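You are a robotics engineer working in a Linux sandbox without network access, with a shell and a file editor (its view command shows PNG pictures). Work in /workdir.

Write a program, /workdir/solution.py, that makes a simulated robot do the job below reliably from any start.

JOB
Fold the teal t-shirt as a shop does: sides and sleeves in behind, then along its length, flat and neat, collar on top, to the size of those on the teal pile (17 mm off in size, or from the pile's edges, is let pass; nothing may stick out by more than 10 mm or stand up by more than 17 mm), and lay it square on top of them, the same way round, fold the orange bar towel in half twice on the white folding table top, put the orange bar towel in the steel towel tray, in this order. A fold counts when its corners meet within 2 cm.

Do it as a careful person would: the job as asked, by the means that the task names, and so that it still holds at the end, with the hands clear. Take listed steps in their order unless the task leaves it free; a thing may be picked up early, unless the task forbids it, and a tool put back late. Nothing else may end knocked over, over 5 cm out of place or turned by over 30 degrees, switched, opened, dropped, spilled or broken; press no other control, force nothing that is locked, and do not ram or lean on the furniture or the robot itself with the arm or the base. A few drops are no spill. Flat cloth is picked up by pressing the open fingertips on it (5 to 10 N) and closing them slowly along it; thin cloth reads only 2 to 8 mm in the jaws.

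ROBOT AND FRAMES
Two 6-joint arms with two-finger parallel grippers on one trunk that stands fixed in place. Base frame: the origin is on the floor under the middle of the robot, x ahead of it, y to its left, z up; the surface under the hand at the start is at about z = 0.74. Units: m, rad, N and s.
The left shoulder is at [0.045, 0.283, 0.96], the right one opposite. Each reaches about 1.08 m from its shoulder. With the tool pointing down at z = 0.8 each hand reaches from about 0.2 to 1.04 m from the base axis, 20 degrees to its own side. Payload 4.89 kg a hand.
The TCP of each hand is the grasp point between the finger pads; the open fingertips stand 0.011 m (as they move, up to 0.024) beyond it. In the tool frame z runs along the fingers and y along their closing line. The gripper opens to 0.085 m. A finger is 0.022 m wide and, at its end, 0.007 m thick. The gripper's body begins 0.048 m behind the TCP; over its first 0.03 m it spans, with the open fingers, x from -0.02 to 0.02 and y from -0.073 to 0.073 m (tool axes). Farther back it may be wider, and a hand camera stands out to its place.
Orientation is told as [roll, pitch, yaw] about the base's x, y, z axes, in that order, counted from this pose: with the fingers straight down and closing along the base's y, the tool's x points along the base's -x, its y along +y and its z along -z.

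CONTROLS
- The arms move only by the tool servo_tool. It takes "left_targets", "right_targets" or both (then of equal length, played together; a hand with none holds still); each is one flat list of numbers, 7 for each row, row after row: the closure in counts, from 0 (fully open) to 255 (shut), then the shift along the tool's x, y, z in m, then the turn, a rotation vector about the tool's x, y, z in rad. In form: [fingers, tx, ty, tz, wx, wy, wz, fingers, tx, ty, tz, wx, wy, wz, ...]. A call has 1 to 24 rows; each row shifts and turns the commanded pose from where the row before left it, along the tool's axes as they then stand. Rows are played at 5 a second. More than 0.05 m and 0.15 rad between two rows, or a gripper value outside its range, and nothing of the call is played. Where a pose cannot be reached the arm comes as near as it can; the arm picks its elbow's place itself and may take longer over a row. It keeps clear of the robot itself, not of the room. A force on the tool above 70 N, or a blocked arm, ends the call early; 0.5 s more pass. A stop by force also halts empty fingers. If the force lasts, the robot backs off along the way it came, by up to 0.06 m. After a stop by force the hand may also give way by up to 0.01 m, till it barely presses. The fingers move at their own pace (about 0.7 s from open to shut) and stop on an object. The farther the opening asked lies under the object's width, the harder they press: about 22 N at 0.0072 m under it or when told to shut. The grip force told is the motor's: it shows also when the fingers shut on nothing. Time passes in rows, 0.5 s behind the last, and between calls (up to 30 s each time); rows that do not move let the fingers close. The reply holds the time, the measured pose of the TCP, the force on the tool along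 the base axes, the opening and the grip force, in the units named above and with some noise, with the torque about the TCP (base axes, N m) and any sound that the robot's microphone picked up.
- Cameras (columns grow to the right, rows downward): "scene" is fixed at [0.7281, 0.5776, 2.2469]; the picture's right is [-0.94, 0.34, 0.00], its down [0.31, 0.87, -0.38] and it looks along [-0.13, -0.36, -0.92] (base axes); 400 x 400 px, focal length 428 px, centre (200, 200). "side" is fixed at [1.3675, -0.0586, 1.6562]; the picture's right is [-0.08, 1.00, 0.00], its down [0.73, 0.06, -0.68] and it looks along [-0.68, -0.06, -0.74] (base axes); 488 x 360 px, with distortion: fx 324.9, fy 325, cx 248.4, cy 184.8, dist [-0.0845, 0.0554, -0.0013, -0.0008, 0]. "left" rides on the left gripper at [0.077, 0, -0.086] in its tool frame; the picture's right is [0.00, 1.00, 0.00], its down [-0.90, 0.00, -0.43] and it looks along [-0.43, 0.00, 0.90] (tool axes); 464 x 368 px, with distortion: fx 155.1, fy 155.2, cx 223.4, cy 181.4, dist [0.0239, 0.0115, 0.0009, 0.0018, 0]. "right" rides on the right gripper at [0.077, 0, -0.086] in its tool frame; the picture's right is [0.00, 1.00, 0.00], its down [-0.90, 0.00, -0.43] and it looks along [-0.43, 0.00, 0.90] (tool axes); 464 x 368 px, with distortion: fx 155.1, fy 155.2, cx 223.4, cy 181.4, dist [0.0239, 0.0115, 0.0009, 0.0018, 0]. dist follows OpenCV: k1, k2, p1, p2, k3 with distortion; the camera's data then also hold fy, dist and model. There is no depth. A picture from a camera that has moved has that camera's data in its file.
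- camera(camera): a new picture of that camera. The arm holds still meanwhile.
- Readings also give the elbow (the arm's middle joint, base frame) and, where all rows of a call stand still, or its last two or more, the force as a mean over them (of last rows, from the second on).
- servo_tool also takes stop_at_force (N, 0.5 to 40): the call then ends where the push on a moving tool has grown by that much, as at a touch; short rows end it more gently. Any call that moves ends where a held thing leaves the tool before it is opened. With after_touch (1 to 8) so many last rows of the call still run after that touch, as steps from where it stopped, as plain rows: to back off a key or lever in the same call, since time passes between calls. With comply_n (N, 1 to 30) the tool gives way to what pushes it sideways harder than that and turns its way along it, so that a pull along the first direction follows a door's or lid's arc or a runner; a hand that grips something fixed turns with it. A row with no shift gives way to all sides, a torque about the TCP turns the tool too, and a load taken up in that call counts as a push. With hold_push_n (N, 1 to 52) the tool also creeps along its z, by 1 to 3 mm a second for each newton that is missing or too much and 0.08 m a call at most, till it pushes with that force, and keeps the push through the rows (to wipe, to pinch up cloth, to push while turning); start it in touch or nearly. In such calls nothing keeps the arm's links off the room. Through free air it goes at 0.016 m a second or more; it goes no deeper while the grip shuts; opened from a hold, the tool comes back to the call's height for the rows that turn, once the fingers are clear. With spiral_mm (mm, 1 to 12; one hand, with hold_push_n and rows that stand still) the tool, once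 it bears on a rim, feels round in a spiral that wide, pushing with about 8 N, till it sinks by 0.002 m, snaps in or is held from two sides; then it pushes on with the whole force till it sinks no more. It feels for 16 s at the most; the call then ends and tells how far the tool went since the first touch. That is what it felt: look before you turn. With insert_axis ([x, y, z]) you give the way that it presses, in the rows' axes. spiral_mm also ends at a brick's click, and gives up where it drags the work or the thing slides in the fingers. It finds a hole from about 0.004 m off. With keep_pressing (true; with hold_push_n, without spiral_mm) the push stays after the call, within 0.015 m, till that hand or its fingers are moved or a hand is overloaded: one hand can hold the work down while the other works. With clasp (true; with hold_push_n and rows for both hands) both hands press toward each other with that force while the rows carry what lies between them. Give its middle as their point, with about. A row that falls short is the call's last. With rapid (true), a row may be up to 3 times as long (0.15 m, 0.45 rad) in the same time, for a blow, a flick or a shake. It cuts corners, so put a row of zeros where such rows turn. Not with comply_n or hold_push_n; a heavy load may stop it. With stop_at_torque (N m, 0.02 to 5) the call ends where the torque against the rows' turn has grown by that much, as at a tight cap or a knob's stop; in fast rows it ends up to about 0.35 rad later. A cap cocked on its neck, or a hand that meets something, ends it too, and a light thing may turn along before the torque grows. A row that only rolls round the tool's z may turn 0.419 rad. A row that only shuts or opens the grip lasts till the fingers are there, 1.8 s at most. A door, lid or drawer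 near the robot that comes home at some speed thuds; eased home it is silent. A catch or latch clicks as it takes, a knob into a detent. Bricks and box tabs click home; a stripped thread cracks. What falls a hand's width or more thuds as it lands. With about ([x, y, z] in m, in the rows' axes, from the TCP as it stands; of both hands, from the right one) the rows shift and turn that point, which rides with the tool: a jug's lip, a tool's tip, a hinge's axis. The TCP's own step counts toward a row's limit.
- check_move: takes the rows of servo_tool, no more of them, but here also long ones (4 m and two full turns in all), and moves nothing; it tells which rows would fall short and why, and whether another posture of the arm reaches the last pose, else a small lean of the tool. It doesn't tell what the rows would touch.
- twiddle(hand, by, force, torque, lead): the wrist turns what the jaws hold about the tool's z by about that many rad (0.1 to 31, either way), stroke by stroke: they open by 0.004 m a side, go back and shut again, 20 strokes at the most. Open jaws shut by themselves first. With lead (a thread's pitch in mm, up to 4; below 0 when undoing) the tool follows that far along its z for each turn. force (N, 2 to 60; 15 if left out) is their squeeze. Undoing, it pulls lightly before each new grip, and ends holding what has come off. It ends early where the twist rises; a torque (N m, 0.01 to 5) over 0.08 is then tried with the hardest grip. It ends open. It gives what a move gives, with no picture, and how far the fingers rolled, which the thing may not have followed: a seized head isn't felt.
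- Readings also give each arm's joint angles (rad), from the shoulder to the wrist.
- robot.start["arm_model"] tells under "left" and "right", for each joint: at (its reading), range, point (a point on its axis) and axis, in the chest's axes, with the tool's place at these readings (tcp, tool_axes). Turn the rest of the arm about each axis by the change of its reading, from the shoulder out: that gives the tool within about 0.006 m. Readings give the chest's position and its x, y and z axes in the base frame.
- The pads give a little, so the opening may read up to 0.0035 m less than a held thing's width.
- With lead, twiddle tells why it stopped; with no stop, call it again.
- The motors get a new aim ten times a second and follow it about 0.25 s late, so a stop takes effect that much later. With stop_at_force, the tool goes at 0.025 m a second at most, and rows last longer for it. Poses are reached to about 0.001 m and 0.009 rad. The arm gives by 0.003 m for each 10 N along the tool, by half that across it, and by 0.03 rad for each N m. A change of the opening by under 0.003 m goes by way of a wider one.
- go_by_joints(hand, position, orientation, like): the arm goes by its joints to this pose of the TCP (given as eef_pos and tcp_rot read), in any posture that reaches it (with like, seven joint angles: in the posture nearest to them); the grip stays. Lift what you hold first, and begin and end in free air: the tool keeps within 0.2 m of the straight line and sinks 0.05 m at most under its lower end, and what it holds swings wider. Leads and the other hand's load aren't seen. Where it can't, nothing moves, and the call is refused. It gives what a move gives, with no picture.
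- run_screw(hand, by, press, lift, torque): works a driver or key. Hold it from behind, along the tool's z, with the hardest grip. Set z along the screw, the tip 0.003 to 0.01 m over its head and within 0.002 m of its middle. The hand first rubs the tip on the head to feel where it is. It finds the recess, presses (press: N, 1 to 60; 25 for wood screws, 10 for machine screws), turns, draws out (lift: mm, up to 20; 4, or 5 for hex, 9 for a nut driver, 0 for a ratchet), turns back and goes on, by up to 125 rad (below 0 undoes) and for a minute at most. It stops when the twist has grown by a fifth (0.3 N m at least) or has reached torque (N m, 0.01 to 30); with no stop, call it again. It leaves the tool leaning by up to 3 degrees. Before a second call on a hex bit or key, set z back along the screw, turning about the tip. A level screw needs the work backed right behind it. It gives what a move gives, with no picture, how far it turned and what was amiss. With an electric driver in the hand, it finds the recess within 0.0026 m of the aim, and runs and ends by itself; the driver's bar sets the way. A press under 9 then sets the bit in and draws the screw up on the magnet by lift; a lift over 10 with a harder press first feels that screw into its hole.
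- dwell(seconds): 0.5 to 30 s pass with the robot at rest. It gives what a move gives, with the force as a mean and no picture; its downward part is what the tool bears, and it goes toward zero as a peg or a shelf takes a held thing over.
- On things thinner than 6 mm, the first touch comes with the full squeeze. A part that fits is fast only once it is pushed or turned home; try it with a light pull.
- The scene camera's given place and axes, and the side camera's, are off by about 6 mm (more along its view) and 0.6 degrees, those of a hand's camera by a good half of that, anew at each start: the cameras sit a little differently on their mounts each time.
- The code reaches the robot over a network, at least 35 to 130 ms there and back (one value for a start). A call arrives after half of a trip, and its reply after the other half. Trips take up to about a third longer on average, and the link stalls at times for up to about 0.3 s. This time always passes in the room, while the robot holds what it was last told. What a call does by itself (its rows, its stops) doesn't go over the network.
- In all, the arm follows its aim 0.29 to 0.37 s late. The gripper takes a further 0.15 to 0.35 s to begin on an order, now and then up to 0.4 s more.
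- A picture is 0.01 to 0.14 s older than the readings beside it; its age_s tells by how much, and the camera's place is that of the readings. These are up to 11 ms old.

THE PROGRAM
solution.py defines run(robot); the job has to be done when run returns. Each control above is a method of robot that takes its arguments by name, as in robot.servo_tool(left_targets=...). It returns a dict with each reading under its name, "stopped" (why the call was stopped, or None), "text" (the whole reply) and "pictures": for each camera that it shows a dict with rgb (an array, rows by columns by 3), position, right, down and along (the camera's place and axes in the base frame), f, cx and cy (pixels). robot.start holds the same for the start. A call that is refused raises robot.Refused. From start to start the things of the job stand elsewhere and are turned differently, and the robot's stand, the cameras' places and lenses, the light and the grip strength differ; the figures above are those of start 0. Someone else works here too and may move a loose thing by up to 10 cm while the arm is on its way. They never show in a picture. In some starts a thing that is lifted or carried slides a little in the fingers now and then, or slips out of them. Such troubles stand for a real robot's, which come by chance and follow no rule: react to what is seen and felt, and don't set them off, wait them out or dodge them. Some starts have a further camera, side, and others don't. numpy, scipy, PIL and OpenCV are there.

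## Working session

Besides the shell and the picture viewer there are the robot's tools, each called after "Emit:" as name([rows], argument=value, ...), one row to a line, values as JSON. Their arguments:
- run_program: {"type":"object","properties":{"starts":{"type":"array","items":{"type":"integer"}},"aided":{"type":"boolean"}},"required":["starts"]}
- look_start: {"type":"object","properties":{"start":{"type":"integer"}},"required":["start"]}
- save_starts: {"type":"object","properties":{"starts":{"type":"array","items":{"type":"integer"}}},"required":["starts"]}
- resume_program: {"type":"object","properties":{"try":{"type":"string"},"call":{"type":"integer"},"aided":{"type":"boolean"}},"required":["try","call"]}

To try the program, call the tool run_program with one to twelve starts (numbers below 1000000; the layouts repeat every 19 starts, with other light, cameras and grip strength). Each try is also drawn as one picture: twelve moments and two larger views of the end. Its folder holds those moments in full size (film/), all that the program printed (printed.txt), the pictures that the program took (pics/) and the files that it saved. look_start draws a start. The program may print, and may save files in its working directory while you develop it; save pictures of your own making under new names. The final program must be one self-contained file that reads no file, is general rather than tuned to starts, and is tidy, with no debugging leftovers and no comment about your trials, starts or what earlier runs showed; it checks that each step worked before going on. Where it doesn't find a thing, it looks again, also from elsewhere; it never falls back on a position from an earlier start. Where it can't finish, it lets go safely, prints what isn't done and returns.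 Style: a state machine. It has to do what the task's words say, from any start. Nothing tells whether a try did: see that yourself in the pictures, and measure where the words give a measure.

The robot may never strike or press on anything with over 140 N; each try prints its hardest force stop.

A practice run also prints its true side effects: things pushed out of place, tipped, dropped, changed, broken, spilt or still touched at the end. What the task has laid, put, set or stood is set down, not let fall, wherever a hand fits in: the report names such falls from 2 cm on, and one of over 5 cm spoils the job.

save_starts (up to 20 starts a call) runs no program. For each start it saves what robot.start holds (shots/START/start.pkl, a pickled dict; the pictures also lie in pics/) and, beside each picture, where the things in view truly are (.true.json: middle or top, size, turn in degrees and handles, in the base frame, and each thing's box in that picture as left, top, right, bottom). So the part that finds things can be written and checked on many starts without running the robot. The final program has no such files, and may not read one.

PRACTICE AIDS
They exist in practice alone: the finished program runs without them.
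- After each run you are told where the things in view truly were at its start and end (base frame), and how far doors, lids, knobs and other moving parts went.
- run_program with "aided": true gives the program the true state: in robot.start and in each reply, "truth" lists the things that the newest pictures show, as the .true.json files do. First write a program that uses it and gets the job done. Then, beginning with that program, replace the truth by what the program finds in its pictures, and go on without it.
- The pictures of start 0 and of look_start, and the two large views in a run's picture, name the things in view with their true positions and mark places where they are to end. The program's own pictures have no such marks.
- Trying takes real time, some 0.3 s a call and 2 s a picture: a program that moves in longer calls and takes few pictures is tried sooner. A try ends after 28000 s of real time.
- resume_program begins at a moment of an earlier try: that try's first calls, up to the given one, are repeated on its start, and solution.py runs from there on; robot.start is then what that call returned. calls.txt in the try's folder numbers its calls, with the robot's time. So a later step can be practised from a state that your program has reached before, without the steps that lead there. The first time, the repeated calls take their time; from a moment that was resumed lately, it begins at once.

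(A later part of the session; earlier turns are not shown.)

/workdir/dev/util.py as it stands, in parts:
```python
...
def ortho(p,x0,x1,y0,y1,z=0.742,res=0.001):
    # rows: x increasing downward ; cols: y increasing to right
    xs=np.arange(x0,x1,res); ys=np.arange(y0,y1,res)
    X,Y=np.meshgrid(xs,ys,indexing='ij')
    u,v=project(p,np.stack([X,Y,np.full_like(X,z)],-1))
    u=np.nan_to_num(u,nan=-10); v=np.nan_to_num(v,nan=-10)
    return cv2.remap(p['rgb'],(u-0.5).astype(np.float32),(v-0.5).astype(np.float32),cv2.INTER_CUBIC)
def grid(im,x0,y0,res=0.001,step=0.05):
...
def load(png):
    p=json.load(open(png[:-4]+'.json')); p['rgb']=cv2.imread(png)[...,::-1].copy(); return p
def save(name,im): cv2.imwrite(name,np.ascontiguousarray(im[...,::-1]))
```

View /workdir/dev/m.png

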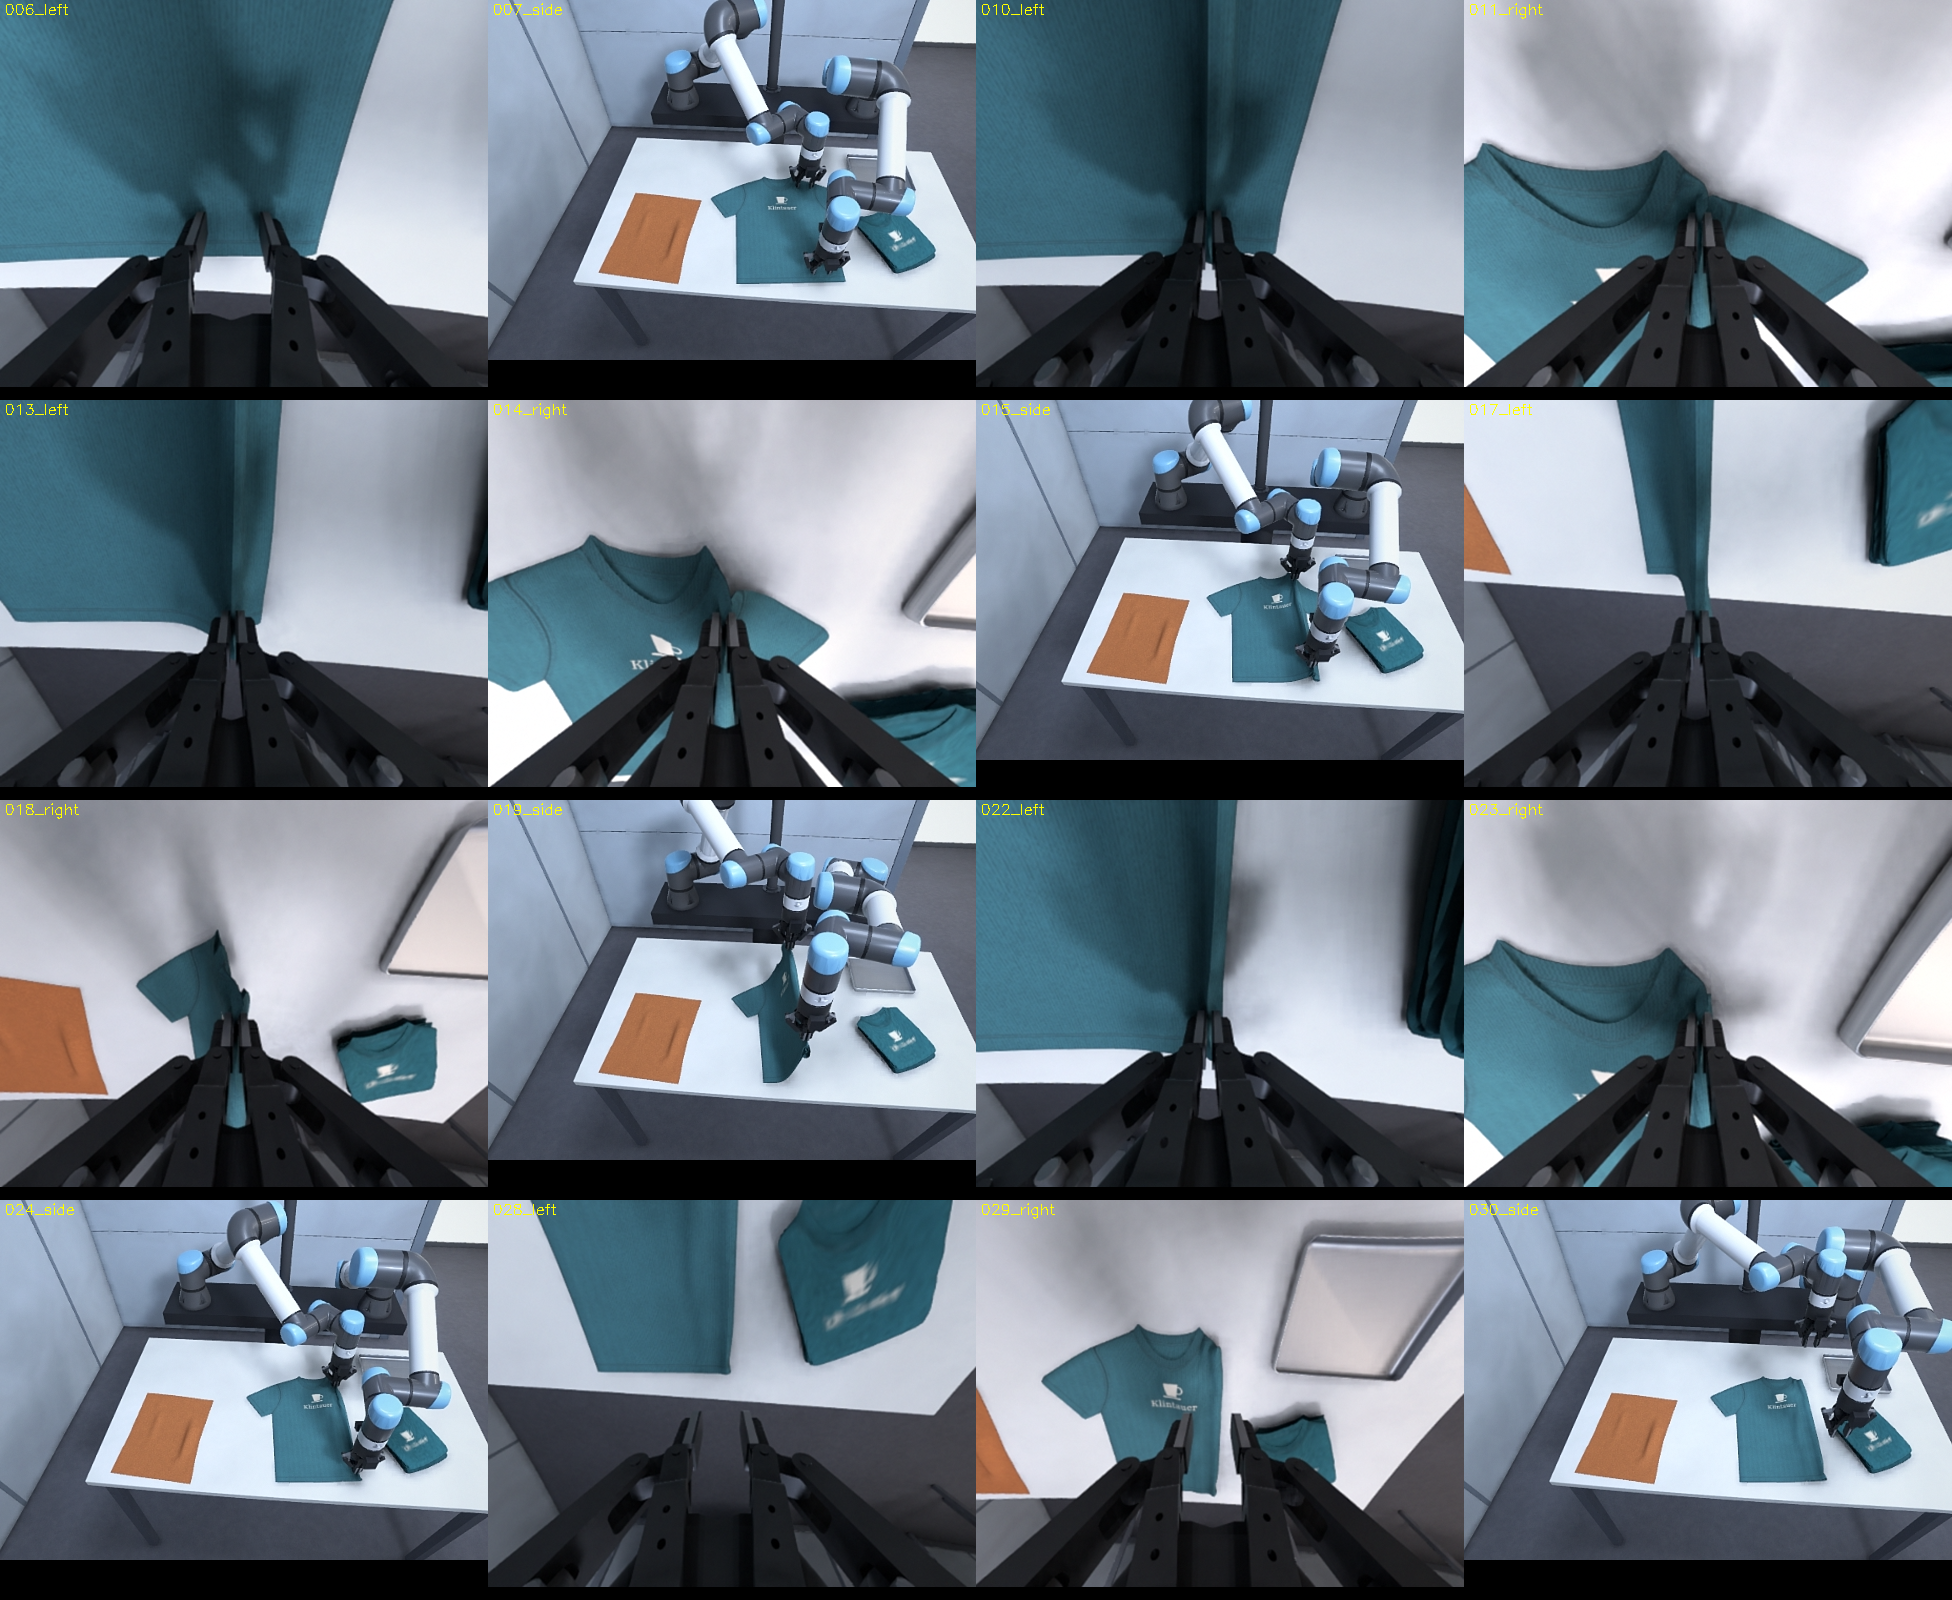

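```bash
cd /workdir; python3 -c "
import sys; sys.path.insert(0,'dev')
from util import *
D='runs/002_start0/pics/'
ims=[grid(ortho(load(D+n+'.png'),0.42,0.98,-0.2,0.3,z=0.745,res=0.0008),0.42,-0.2,res=0.0008) for n in ('029_right','028_left','030_side')]
save('dev/o.png',np.hstack(ims))
"
```

```text
(no output)
```

View /workdir/dev/o.png

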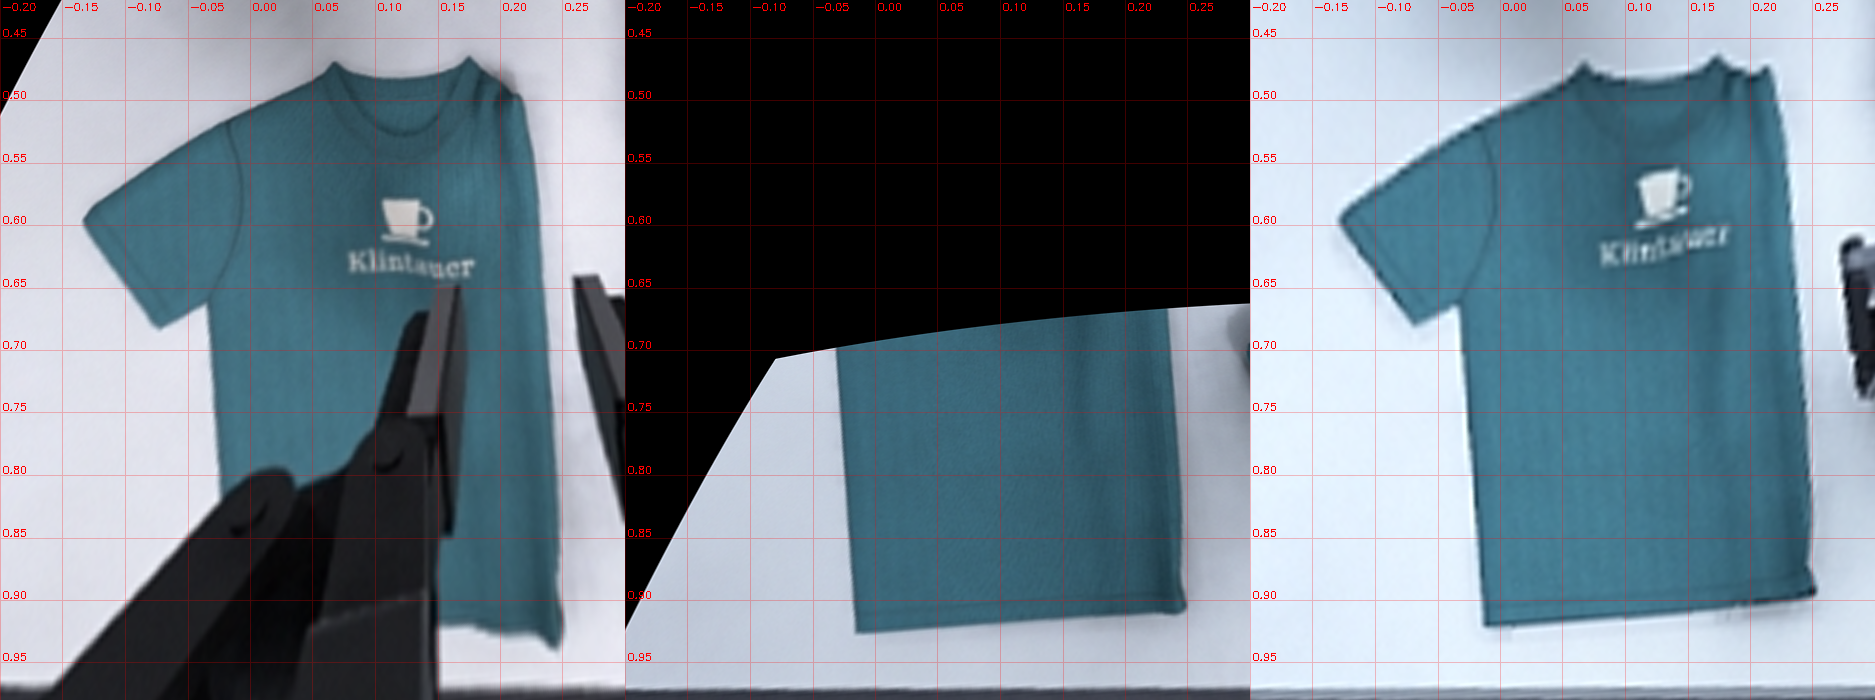

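```bash
cd /workdir; python3 -c "
import json,pickle,numpy as np
for s in range(19):
    T={}
    for c in ('side','scene','left','right'):
        for o in json.load(open(f'shots/{s}/pics/000_{c}.true.json'))['things']:
            k=o['name']
            if k=='folded teal t-shirt' and o['centre'][2]<0.76: k='low'
            T[k]=o
    C=np.array(T['teal t-shirt']['corners'])[:,:2]; hem=C[2:].mean(0); u=C[:2].mean(0)-hem; u/=np.linalg.norm(u); v=np.array([u[1],-u[0]])
    p=T['folded teal t-shirt']; c=np.array(p['centre'][:2]); a=np.radians(p['yaw']-90); ax=np.array([np.cos(a),np.sin(a)]); lat=np.array([-ax[1],ax[0]])
    near=np.array([0.06,0.42*np.sign(c[1])]); far=near*[1,-1]
    cs=np.array([c+i*0.1145*ax+j*0.0945*lat for i in(-1,1) for j in (-1,1)])
    tw=np.array(T['orange bar towel']['corners'])[:,:2]
    tr=np.array(T['steel towel tray']['centre'][:2])
    print(s,'fold end r near %.3f far %.3f | centre r near %.3f far %.3f'%(np.linalg.norm(c+0.1145*ax-near),np.linalg.norm(c+0.1145*ax-far),np.linalg.norm(c-near),np.linalg.norm(c-far)),
      '| pile t min %.3f'%np.abs((cs-hem)@v).min(),'towel t min %.3f'%np.abs((tw-hem)@v).min(), 'turn %.0f'%np.degrees(np.arctan2(np.cross(-u,ax),-u@ax)),
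      '| towel r own max %.3f other min/max %.3f %.3f'%(np.linalg.norm(tw-far,axis=1).max(),np.linalg.norm(tw-near,axis=1).min(),np.linalg.norm(tw-near,axis=1).max()),'| tray r near %.3f far %.3f'%(np.linalg.norm(tr-near),np.linalg.norm(tr-far)))
" 2>/dev/null
```

```text
0 fold end r near 0.782 far 1.182 | centre r near 0.680 far 1.075 | pile t min 0.224 towel t min 0.293 turn 24 | towel r own max 0.901 other min/max 0.871 1.289 | tray r near 0.372 far 0.932
```

```bash
cd /workdir; python3 -W ignore -c "
import json,pickle,numpy as np
for s in range(19):
    T={}
    for c in ('side','scene','left','right'):
        for o in json.load(open(f'shots/{s}/pics/000_{c}.true.json'))['things']:
            k=o['name']
            if k=='folded teal t-shirt' and o['centre'][2]<0.76: k='low'
            T[k]=o
    C=np.array(T['teal t-shirt']['corners'])[:,:2]; hem=C[2:].mean(0); u=C[:2].mean(0)-hem; u/=np.linalg.norm(u); v=np.array([u[1],-u[0]])
    p=T['folded teal t-shirt']; c=np.array(p['centre'][:2]); a=np.radians(p['yaw']-90); ax=np.array([np.cos(a),np.sin(a)]); lat=np.array([-ax[1],ax[0]])
    near=np.array([0.06,0.42*np.sign(c[1])]); far=near*[1,-1]
    cs=np.array([c+i*0.1145*ax+j*0.0945*lat for i in(-1,1) for j in (-1,1)])
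    tw=np.array(T['orange bar towel']['corners'])[:,:2]
    tr=np.array(T['towel tray']['top'][:2])
    print(s,'foldend r %.3f far %.3f | centre r %.3f far %.3f'%(np.linalg.norm(c+0.1145*ax-near),np.linalg.norm(c+0.1145*ax-far),np.linalg.norm(c-near),np.linalg.norm(c-far)),
      '| pile t %.3f'%np.abs((cs-hem)@v).min(),'towel t %.3f'%np.abs((tw-hem)@v).min(), 'turn %.0f'%np.degrees(np.arctan2(np.cross(-u,ax),-u@ax)),
      '| towel r own %.3f other %.3f %.3f'%(np.linalg.norm(tw-far,axis=1).max(),np.linalg.norm(tw-near,axis=1).min(),np.linalg.norm(tw-near,axis=1).max()),'| tray r %.3f far %.3f'%(np.linalg.norm(tr-near),np.linalg.norm(tr-far)), 'steel towel tray' in T)
"
```

```text
0 foldend r 0.782 far 1.182 | centre r 0.680 far 1.075 | pile t 0.224 towel t 0.293 turn 24 | towel r own 0.901 other 0.871 1.289 | tray r 0.372 far 0.932 True
1 foldend r 0.414 far 0.873 | centre r 0.523 far 0.948 | pile t 0.193 towel t 0.328 turn -15 | towel r own 0.750 other 0.797 1.211 | tray r 0.828 far 1.228 False
2 foldend r 0.896 far 1.145 | centre r 0.784 far 1.054 | pile t 0.239 towel t 0.302 turn -1 | towel r own 0.909 other 0.973 1.393 | tray r 0.485 far 0.929 TrueTraceback (most recent call last):
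  File "<string>", line 11, in <module>
    p=T['folded teal t-shirt']; c=np.array(p['centre'][:2]); a=np.radians(p['yaw']-90); ax=np.array([np.cos(a),np.sin(a)]); lat=np.array([-ax[1],ax[0]])
      ~^^^^^^^^^^^^^^^^^^^^^^^
KeyError: 'folded teal t-shirt'
```

```bash
cd /workdir; cat > dev/lib1.py <<'EOF'
import time
import numpy as np
import cv2
from scipy.spatial.transform import Rotation as Rot

R0 = np.diag([-1.0, 1.0, -1.0])
HANDS = ("left", "right")
EZ = np.array([0.0, 0.0, 1.0])
TIP = 0.024
TABLE = 0.74
T0 = time.time()


def rot_of(rpy):
    return Rot.from_euler("xyz", rpy).as_matrix() @ R0


def down(yaw):
    return rot_of([0, 0, yaw])


def counts(width):
    return float(np.clip(255 * (1 - width / 0.085), 0, 255))


def xyz(p, z=0.0):
    return np.array([p[0], p[1], z], float)


def lean(R, o, ang):
    """wrist goes toward o"""
    return Rot.from_rotvec(ang * np.cross(EZ, xyz(o))).as_matrix() @ R


def yaw_closing(d, near=0.0):
    y = np.arctan2(d[1], d[0]) - np.pi / 2
    return near + (y - near + np.pi / 2) % np.pi - np.pi / 2


class Arms:
    """p is the point between the shut fingertips"""
    def __init__(self, robot):
        self.robot = robot
        self.last = robot.start
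        self.p, self.R, self.g = {}, {}, {}
        for h in HANDS:
            self.R[h] = rot_of(self.last[h + "_tcp_rot"])
            w = self.last[h + "_grip_width"]
            self.g[h] = 255.0 if self.last[h + "_grip_force"] > 5 else counts(w)
        self.sync()

    def tip(self, h):
        return np.array(self.last[h + "_eef_pos"], float) + TIP * rot_of(self.last[h + "_tcp_rot"])[:, 2]

    def sync(self, hands=HANDS):
        for h in hands:
            self.p[h] = self.tip(h) - EZ * 0.0003 * max(0, self.last[h + "_wrist_force"][2] - 2)

    def show(self, tag=""):
        r = self.last
        print(tag, "t=%.1f" % r["time"], "stop=", r["stopped"], "real=%.0f" % (time.time() - T0))
        for h in HANDS:
            print("   ", h, np.round(self.tip(h), 4), r[h + "_tcp_rot"], "F", r[h + "_wrist_force"], "w", r[h + "_grip_width"], r[h + "_grip_force"], "cmd", np.round(self.p[h], 4))
        extra = [l for l in r["text"].split("\n") if not l.startswith(("left_", "right_", "chest", "time", "left joints", "right joints"))]
        if extra: print("    ", extra)

    def truth(self, r):
        for o in r.get("truth") or []:
            if isinstance(o, dict) and "corners" in o and o["name"] == self.watch: print("    TRUTH", o["centre"], o["corners"], o["top_z"])

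    watch = "teal t-shirt"

    def play(self, paths, **opt):
        n = max(len(v) for v in paths.values())
        for i in range(0, n, 24):
            args = {}
            for h, path in paths.items():
                path = list(path) + [path[-1]] * (n - len(path))
                flat = []
                for p, R, g in path[i:i + 24]:
                    t = self.R[h].T @ ((p - TIP * R[:, 2]) - (self.p[h] - TIP * self.R[h][:, 2]))
                    w = Rot.from_matrix(self.R[h].T @ R).as_rotvec()
                    flat += [float(g), *map(float, np.round(t, 6)), *map(float, np.round(w, 6))]
                    self.p[h], self.R[h], self.g[h] = np.array(p, float), R, g
                args[h + "_targets"] = flat
            self.last = self.robot.servo_tool(**args, **opt)
            if self.last["stopped"] or opt:
                self.sync(paths)
            if self.last["stopped"]:
                if "stop_at_force" not in opt:
                    for h in paths: self.R[h] = rot_of(self.last[h + "_tcp_rot"])
                break
        return self.last

    def move(self, goals, step=0.045, turn=0.14, rows=1, **opt):
        goals = {h: (v if isinstance(v, list) else [v]) for h, v in goals.items()}
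        cur = {h: (self.p[h], self.R[h], self.g[h]) for h in goals}
        paths = {h: [] for h in goals}
        for k in range(max(len(v) for v in goals.values())):
            nxt, n = {}, rows
            for h, v in goals.items():
                q = v[min(k, len(v) - 1)]
                nxt[h] = tuple(c if a is None else a for a, c in zip(q, cur[h]))
                n = max(n, int(np.ceil(np.linalg.norm(np.asarray(nxt[h][0]) - cur[h][0]) / step - 1e-6)),
                        int(np.ceil(Rot.from_matrix(cur[h][1].T @ nxt[h][1]).magnitude() / turn - 1e-6)))
            for h in goals:
                p0, Ra, g0 = cur[h]
                p1, Rb, g1 = nxt[h]
                w = Rot.from_matrix(Ra.T @ Rb).as_rotvec()
                for i in range(1, n + 1):
                    f = i / n
                    paths[h].append((p0 + f * (np.asarray(p1) - p0), Ra @ Rot.from_rotvec(f * w).as_matrix(), g0 + f * (g1 - g0)))
                cur[h] = (np.asarray(p1, float), Rb, g1)
        return self.play(paths, **opt)

    def pic(self, *cams):
        out = []
        for c in cams:
            r = self.robot.camera(camera=c)
            out.append(r["pictures"][c])
        self.truth(r)
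        return out

    def pinch(self, spots, opening, top=TABLE + 0.003, push=7, rows=6, safe=0.86):
        """spots: hand -> (xy, R)"""
        g = counts(opening)
        self.move({h: [(xyz(self.p[h], max(safe, self.p[h][2])), None, g), (xyz(q, safe), R, g), (xyz(q, top + 0.02), R, g)] for h, (q, R) in spots.items()})
        self.robot_settle(spots)
        self.move({h: (xyz(q, top - 0.001), R, g) for h, (q, R) in spots.items()}, step=0.011); self.show("down")
        self.play({h: [(self.p[h], R, g + (255 - g) * max(0, i) / rows) for i in range(0, rows + 1)] for h, (q, R) in spots.items()}, hold_push_n=push); self.show("pinch")

    def robot_settle(self, hands):
        self.last = self.robot.dwell(seconds=0.5)
        self.sync(hands)

    def park(self, hands=HANDS):
        self.move({h: [(xyz(self.p[h], max(0.9, self.p[h][2])), None, None), (np.array([0.5, 0.45 if h == "left" else -0.45, 1.02]), down(0), 0)] for h in hands})
EOF
cat > dev/e2.py <<'EOF'

def things(robot):
    T = {}
    tr = robot.start["truth"]
    for o in (tr["things"] if isinstance(tr, dict) else tr):
        k = o["name"]
        if k == "folded teal t-shirt" and o["centre"][2] < 0.76: k = "low"
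        T[k] = o
    return T


def survey(A, c, h, z=0.0):
    A.park()
    A.move({h: (np.array([c[0] - 0.0, c[1], 1.0 + z]), down(0), 0)})
    A.move({h: (np.array([c[0] + 0.02, c[1], 1.06 + z]), down(0), 0)})
    A.pic(h)
    A.move({h: (np.array([c[0] - 0.24, c[1], 0.86 + z]), lean(down(0), [-1, 0], -0.0), 0)})
    A.pic(h)
    A.park([h])
    A.pic("side")


def lay_path(A, hands, o, pts, base):
    goals = {}
    for h in hands:
        p0, R = xyz(A.p[h]), A.R[h]
        goals[h] = [(p0 + d * xyz(o) + EZ * (base + z), lean(R, o, a), None) for d, z, a in pts]
    return goals


def release(A, hands, o, width, back):
    A.move({h: (None, None, counts(width)) for h in hands}); A.show("open")
    A.move({h: [(A.p[h] - 0.035 * A.R[h][:, 2] + back * xyz(o), None, None), (A.p[h] - 0.035 * A.R[h][:, 2] + back * xyz(o) + 0.07 * EZ, None, None)] for h in hands}, step=0.025); A.show("away")


def run(robot):
    A = Arms(robot)
    T = things(robot)
    key = robot.start["left_eef_pos"][0]
    V = {0.6194: "a", 0.5426: "b", 0.5286: "c"}[key]
    tilt = {"a": 0.75, "b": 0.45, "c": 0.0}[V]
    opening = {"a": 0.04, "b": 0.028, "c": 0.028}[V]
    end = {"a": 0.014, "b": 0.012, "c": 0.03}[V]
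    ridge = opening / 2
    C = np.array(T["teal t-shirt"]["corners"])[:, :2]
    hem = C[2:].mean(0); u = C[:2].mean(0) - hem; u /= np.linalg.norm(u)
    pile = np.array(T["folded teal t-shirt"]["centre"][:2]); a = np.radians(T["folded teal t-shirt"]["yaw"] - 90)
    pu = -np.array([np.cos(a), np.sin(a)])
    v = np.array([u[1], -u[0]])
    if v @ (pile - hem) < 0: v = -v
    ph = "left" if pile[1] > 0 else "right"
    oh = "right" if ph == "left" else "left"
    for k, o in enumerate((-v, v)):
        pts = sorted([hem + 0.035 * u + 0.095 * o, hem + 0.39 * u + 0.095 * o], key=lambda q: q[0])
        far = "left" if o[1] > 0 else "right"
        near = "right" if far == "left" else "left"
        R = down(yaw_closing(o))
        A.pinch({near: (pts[0], R), far: (pts[1], R)}, opening)
        if k == 0:
            path = [(-0.02, 0.08, 0), (-0.08, 0.185 - ridge, 0), (0.06, 0.03, tilt), (0.09, end, tilt)]
            shift = 0.09 + ridge
        else:
            r = 0.19 - ridge
            path = [(-0.19 + r * np.cos(t), r * np.sin(t), 0) for t in np.radians([20, 42, 64, 86])] + [(-0.19 + r - 0.01, 0.03, tilt), (-0.19 + r + 0.008, end, tilt)]
            shift = 0.0
        goals = lay_path(A, HANDS, o, path, TABLE)
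        n = 2 if k == 0 else 4
        A.move({h: g[:n] for h, g in goals.items()}, step=0.033); A.show("up")
        A.pic("side", far)
        A.move({h: g[n:] for h, g in goals.items()}, step=0.025); A.show("lay")
        release(A, HANDS, o, 0.02, 0.0 if tilt else 0.01)
        hem = hem + shift * o
        survey(A, hem + 0.22 * u, ph)
    mid = hem + 0.212 * u
    if V in "ac":
        R = down(yaw_closing(u, near=np.pi / 2 if (ph == "right") else -np.pi / 2))
        A.pinch({ph: (mid, R)}, 0.055, top=TABLE + 0.005, rows=8)
        A.move({ph: (xyz(mid, TABLE + 0.29), None, None)}, step=0.033); A.show("up")
        A.pic("side", oh)
        turn = np.arctan2(u[0] * pu[1] - u[1] * pu[0], u @ pu)
        R = Rot.from_rotvec(turn * EZ).as_matrix() @ R
        top = 0.782
        st = pile + pu * 0.135
        A.move({ph: (xyz(st, top + 0.225), R, None)}, step=0.033); A.show("over")
        A.pic("side")
        tl = 0.7 if V == "c" else 0.0
        A.move(lay_path(A, [ph], -pu, [(0.19, 0.04, tl), (0.225, 0.02, tl)], top), step=0.025); A.show("lay")
        A.pic("side")
        release(A, [ph], -pu, 0.03, 0.0)
        survey(A, pile, ph, 0.0)
    else:
        sp = {}
        for h, sg in (("left", 1), ("right", -1)):
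            w = v if v[1] * sg > 0 else -v
            sp[h] = (mid + 0.065 * w, down(yaw_closing(u, near=-sg * np.pi / 2)))
        A.pinch(sp, 0.05, top=TABLE + 0.006, rows=8)
        goals = lay_path(A, HANDS, -u, [(-0.03, 0.1, 0), (-0.15, 0.215, 0), (0.05, 0.04, 0.3), (0.08, 0.018, 0.3)], TABLE)
        A.move({h: g[:2] for h, g in goals.items()}, step=0.033); A.show("up")
        A.pic("side", "left")
        A.move({h: g[2:] for h, g in goals.items()}, step=0.025); A.show("lay")
        release(A, HANDS, -u, 0.03, 0.0)
        survey(A, mid, ph)
EOF
cat dev/lib1.py dev/e2.py > solution.py; python3 -c "import ast;ast.parse(open('/workdir/solution.py').read())"
```

```text
(no output)
```

Emit:
run_program(starts=[0,6,1], aided=true)

```text
start 0: the program ran to its end; ended at 109 s after 58 calls; force stops 3, the hardest at 83 N; side effects: none; picture: runs/003_start0/film.png
truly, at the start (base frame, m): teal t-shirt middle [0.689, 0.05, 0.742]; orange bar towel middle [0.774, -0.39, 0.741]; white folding table top top [0.62, 0.05, 0.74], turned 90.0 degrees; towel tray top [0.432, 0.435, 0.744], turned -90.0 degrees; folded teal t-shirt middle [0.74, 0.412, 0.771], turned 119.0 degrees; folded teal t-shirt middle [0.738, 0.423, 0.75], turned 116.0 degrees; steel towel tray middle [0.432, 0.435, 0.75], turned -90.0 degrees
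truly, at the end (base frame, m): teal t-shirt middle [0.591, -0.015, 0.747]; orange bar towel middle [0.774, -0.39, 0.741]; white folding table top top [0.62, 0.05, 0.74], turned 90.0 degrees; towel tray top [0.432, 0.435, 0.744], turned -90.0 degrees; folded teal t-shirt middle [0.74, 0.444, 0.75], turned 115.0 degrees; steel towel tray middle [0.432, 0.435, 0.75], turned -90.0 degrees; folded teal t-shirt middle [0.744, 0.483, 0.771], turned 118.0 degrees
0.1 cmd [ 0.5  -0.45  1.02]
     ['left hand out of reach, approached as far as the arm can: row 7 (row 7: the arm would meet the other arm; short by 0.01 m and 0.0 rad)', 'stops so far: 3, the hardest at 83 N']
    TRUTH [0.591, -0.015, 0.747] [[0.43, 0.078, 0.741], [0.578, -0.204, 0.742], [0.851, -0.062, 0.743], [0.67, 0.2, 0.742]] 0.779
over t=95.7 stop= None real=669
    left [0.6251 0.1685 0.9963] [-0.279, -0.091, -0.66] F [-0.2, 0.7, -0.1] w 0.0 15.3 cmd [0.6219 0.3466 1.007 ]
    right [0.5351 0.0518 0.8812] [-0.752, -0.003, 0.089] F [0.6, 0.2, -0.7] w 0.0199 0.0 cmd [ 0.5  -0.45  1.02]
     ['left hand out of reach, approached as far as the arm can: row 8 (row 8: the arm would meet the other arm; short by 0.016 m and 0.017 rad)', 'stops so far: 3, the hardest at 83 N']
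    TRUTH [0.591, -0.015, 0.747] [[0.43, 0.078, 0.741], [0.578, -0.204, 0.742], [0.851, -0.062, 0.743], [0.67, 0.2, 0.742]] 0.779
lay t=97.5 stop= None real=672
    left [0.6734 0.2152 0.8806] [-0.272, -0.091, -0.663] F [-0.1, -0.4, 0.0] w 0.0 15.5 cmd [0.8187 0.4556 0.802 ]
    right [0.5354 0.0516 0.8811] [-0.752, -0.003, 0.089] F [0.3, -0.6, -0.1] w 0.0199 0.1 cmd [ 0.5  -0.45  1.02]
     ['left hand out of reach, approached as far as the arm can: row 6 (row 6: the arm would meet the other arm; short by 0.012 m and 0.0 rad)', 'stops so far: 3, the hardest at 83 N']
    TRUTH [0.591, -0.015, 0.747] [[0.43, 0.078, 0.741], [0.578, -0.204, 0.742], [0.851, -0.062, 0.743], [0.67, 0.2, 0.742]] 0.779
open t=99.0 stop= None real=674
    left [0.6732 0.215  0.881 ] [-0.272, -0.093, -0.663] F [0.9, -0.7, -0.3] w 0.0299 0.1 cmd [0.8187 0.4556 0.802 ]
    right [0.5352 0.0516 0.8811] [-0.752, -0.003, 0.089] F [0.5, 0.8, -0.3] w 0.0199 0.1 cmd [ 0.5  -0.45  1.02]
     ['stops so far: 3, the hardest at 83 N']
away t=100.7 stop= None real=675
    left [0.6836 0.2426 0.9824] [-0.272, -0.093, -0.661] F [-0.8, 0.2, -0.7] w 0.0299 0.0 cmd [0.8187 0.4556 0.907 ]
    right [0.5353 0.0516 0.8811] [-0.752, -0.003, 0.089] F [0.0, 0.0, -0.7] w 0.0199 0.1 cmd [ 0.5  -0.45  1.02]
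     ['stops so far: 3, the hardest at 83 N']
    TRUTH [0.591, -0.015, 0.747] [[0.43, 0.078, 0.741], [0.578, -0.204, 0.742], [0.851, -0.062, 0.743], [0.67, 0.2, 0.742]] 0.779
    TRUTH [0.591, -0.015, 0.747] [[0.43, 0.078, 0.741], [0.578, -0.204, 0.742], [0.851, -0.062, 0.743], [0.67, 0.2, 0.742]] 0.779
    TRUTH [0.591, -0.015, 0.747] [[0.43, 0.078, 0.741], [0.578, -0.204, 0.742], [0.851, -0.062, 0.743], [0.67, 0.2, 0.742]] 0.779

start 6: the program crashed; ended at 36 s after 23 calls; force stops 1, the hardest at 101 N; side effects: none; picture: runs/003_start6/film.png
truly, at the start (base frame, m): teal t-shirt middle [0.689, 0.05, 0.742]; orange bar towel middle [0.761, -0.377, 0.741]; white folding table top top [0.62, 0.05, 0.74], turned 90.0 degrees; towel tray top [0.437, 0.504, 0.744], turned 108.0 degrees; folded teal t-shirt middle [0.774, 0.404, 0.771], turned 82.0 degrees; folded teal t-shirt middle [0.777, 0.418, 0.75], turned 80.0 degrees; steel towel tray middle [0.437, 0.504, 0.75], turned 108.0 degrees
truly, at the end (base frame, m): teal t-shirt middle [0.699, -0.016, 0.745]; orange bar towel middle [0.761, -0.377, 0.741]; white folding table top top [0.62, 0.05, 0.74], turned 90.0 degrees; towel tray top [0.437, 0.504, 0.744], turned 108.0 degrees
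-0.002, 0.091] F [-0.6, -0.3, -1.0] w 0.0204 0.0 cmd [ 0.5482 -0.1462  0.8443]
    right [ 0.9056 -0.1048  0.8201] [0.325, -0.04, 0.094] F [0.0, -1.1, -1.0] w 0.0203 0.1 cmd [ 0.9056 -0.1071  0.8462]
     ['left hand out of reach, approached as far as the arm can: row 4 (row 4: the arm would meet the other arm; short by 0.013 m and 0.0 rad)', 'stops so far: 1, the hardest at 101 N']
    TRUTH [0.699, -0.016, 0.745] [[0.564, 0.198, 0.742], [0.52, -0.138, 0.749], [0.93, -0.124, 0.742], [0.916, 0.145, 0.742]] 0.765
    TRUTH [0.699, -0.016, 0.745] [[0.564, 0.198, 0.742], [0.52, -0.138, 0.749], [0.93, -0.124, 0.742], [0.916, 0.145, 0.742]] 0.765
    TRUTH [0.699, -0.016, 0.745] [[0.564, 0.198, 0.742], [0.52, -0.138, 0.749], [0.93, -0.124, 0.742], [0.916, 0.145, 0.742]] 0.765
down t=36.2 stop= stopped in row 1 (left hand): the arm was blocked (arm near the other arm); the commanded pose is now the measured one real=366
    left [ 0.6367 -0.1226  0.8148] [0.291, 0.0, 0.091] F [0.4, 0.8, 0.0] w 0.0277 0.1 cmd [ 0.6367 -0.1226  0.8148]
    right [ 0.8375 -0.068   0.8581] [0.326, -0.04, 0.096] F [-0.8, -0.7, -0.7] w 0.0286 0.1 cmd [ 0.8375 -0.068   0.8581]
     ['stops so far: 2, the hardest at 101 N', 'stopped in row 1 (left hand): the arm was blocked (arm near the other arm); the commanded pose is now the measured one']
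Traceback (most recent call last):
  File "solution.py", line 195, in run
    A.pinch({near: (pts[0], R), far: (pts[1], R)}, opening)
    ~~~~~~~^^^^^^^^^^^^^^^^^^^^^^^^^^^^^^^^^^^^^^^^^^^^^^^^
  File "solution.py", line 130, in pinch
    self.play({h: [(self.p[h], R, g + (255 - g) * max(0, i) / rows) for i in range(0, rows + 1)] for h, (q, R) in spots.items()}, hold_push_n=push); self.show("pinch")
    ~~~~~~~~~^^^^^^^^^^^^^^^^^^^^^^^^^^^^^^^^^^^^^^^^^^^^^^^^^^^^^^^^^^^^^^^^^^^^^^^^^^^^^^^^^^^^^^^^^^^^^^^^^^^^^^^^^^^^^^^^^^^^^^^^^^^^^^^^^^^^^^
  File "solution.py", line 86, in play
    self.last = self.robot.servo_tool(**args, **opt)
                ~~~~~~~~~~~~~~~~~~~~~^^^^^^^^^^^^^^^
Refused: row 1 steps farther than a row can; nothing moved

start 1: the program ran to its end; ended at 114 s after 57 calls; force stops 0; side effects: none; picture: runs/003_start1/film.png
truly, at the start (base frame, m): teal t-shirt middle [0.661, -0.05, 0.742]; orange bar towel middle [0.619, 0.413, 0.741]; white folding table top top [0.73, -0.05, 0.74], turned -90.0 degrees; towel tray top [0.885, -0.49, 0.744], turned 56.0 degrees; folded teal t-shirt middle [0.581, -0.372, 0.771], turned -100.0 degrees; folded teal t-shirt middle [0.577, -0.384, 0.75], turned -103.0 degrees
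truly, at the end (base frame, m): teal t-shirt middle [0.607, -0.382, 0.8]; orange bar towel middle [0.619, 0.413, 0.741]; white folding table top top [0.73, -0.05, 0.74], turned -90.0 degrees; towel tray top [0.885, -0.49, 0.744], turned 56.0 degrees; folded teal t-shirt middle [0.581, -0.372, 0.771], turned -100.0 degrees; folded teal t-shirt middle [0.577, -0.384, 0.75], turned -103.0 degrees; steel towel tray middle [0.885, -0.49, 0.75], turned 56.0 degrees
cmd [0.6325 0.0522 0.744 ]
pinch t=89.5 stop= None real=692
    left [0.503  0.4072 1.0066] [0.0, 0.0, 0.002] F [-0.1, 0.7, 0.6] w 0.085 0.1 cmd [0.5  0.45 1.02]
    right [0.6332 0.0525 0.7424] [-0.005, -0.002, 1.655] F [-1.2, -1.6, 8.1] w 0.0047 3.8 cmd [0.6332 0.0525 0.7406]
up t=92.0 stop= None real=715
    left [0.5033 0.4072 1.0065] [0.0, 0.0, 0.002] F [-0.1, -0.5, 0.8] w 0.085 0.0 cmd [0.5  0.45 1.02]
    right [0.6307 0.0512 1.0283] [-0.005, -0.002, 1.655] F [0.1, 0.2, -0.9] w 0.0047 4.2 cmd [0.6325 0.0522 1.03  ]
    TRUTH [0.634, 0.043, 0.898] [[0.714, 0.063, 0.795], [0.663, 0.139, 0.858], [0.563, -0.003, 0.778], [0.657, -0.059, 0.855]] 1.05
over t=95.7 stop= None real=744
    left [0.5033 0.4071 1.0065] [0.0, 0.0, 0.002] F [0.4, -0.3, 1.1] w 0.085 0.0 cmd [0.5  0.45 1.02]
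    right [ 0.7124 -0.3963  1.0047] [-0.007, -0.005, 1.398] F [-0.2, -0.5, -0.7] w 0.0047 4.0 cmd [ 0.7139 -0.3954  1.007 ]
    TRUTH [0.711, -0.4, 0.875] [[0.786, -0.448, 0.768], [0.777, -0.331, 0.835], [0.618, -0.363, 0.793], [0.688, -0.484, 0.82]] 1.026
lay t=99.1 stop= None real=783
    left [0.5033 0.4072 1.0065] [0.0, 0.0, 0.002] F [1.8, 0.2, -0.4] w 0.085 0.1 cmd [0.5  0.45 1.02]
    right [ 0.4915 -0.3569  0.8004] [-0.705, -0.003, 1.398] F [0.6, -1.2, 0.4] w 0.0047 3.3 cmd [ 0.4924 -0.3564  0.802 ]
    TRUTH [0.605, -0.382, 0.8] [[0.728, -0.447, 0.761], [0.654, -0.271, 0.773], [0.484, -0.327, 0.802], [0.622, -0.49, 0.796]] 0.833
open t=100.8 stop= None real=797
    left [0.5032 0.4072 1.0065] [0.0, 0.0, 0.002] F [0.8, -0.4, -0.2] w 0.085 0.1 cmd [0.5  0.45 1.02]
    right [ 0.4914 -0.3568  0.8003] [-0.703, -0.004, 1.398] F [0.3, -0.1, -1.0] w 0.0295 0.1 cmd [ 0.4924 -0.3564  0.802 ]
away t=101.9 stop= None real=801
    left [0.5032 0.4072 1.0066] [0.0, 0.0, 0.002] F [-0.7, 0.5, -0.3] w 0.085 0.0 cmd [0.5  0.45 1.02]
    right [ 0.4709 -0.3533  0.824 ] [-0.705, -0.003, 1.398] F [0.7, 0.5, 0.4] w 0.0295 0.0 cmd [ 0.4702 -0.3525  0.8988]
     ["right hand out of reach, approached as far as the arm can: row 2 (row 2: the arm would meet the robot's body; short by 0.003 m and 0.0 rad)"]
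    TRUTH [0.607, -0.382, 0.8] [[0.727, -0.449, 0.757], [0.647, -0.27, 0.776], [0.477, -0.345, 0.81], [0.622, -0.491, 0.794]] 0.834
    TRUTH [0.607, -0.382, 0.8] [[0.727, -0.449, 0.757], [0.647, -0.27, 0.776], [0.477, -0.345, 0.81], [0.622, -0.491, 0.794]] 0.834
    TRUTH [0.607, -0.382, 0.8] [[0.727, -0.449, 0.757], [0.647, -0.27, 0.776], [0.477, -0.345, 0.81], [0.622, -0.491, 0.794]] 0.834
```

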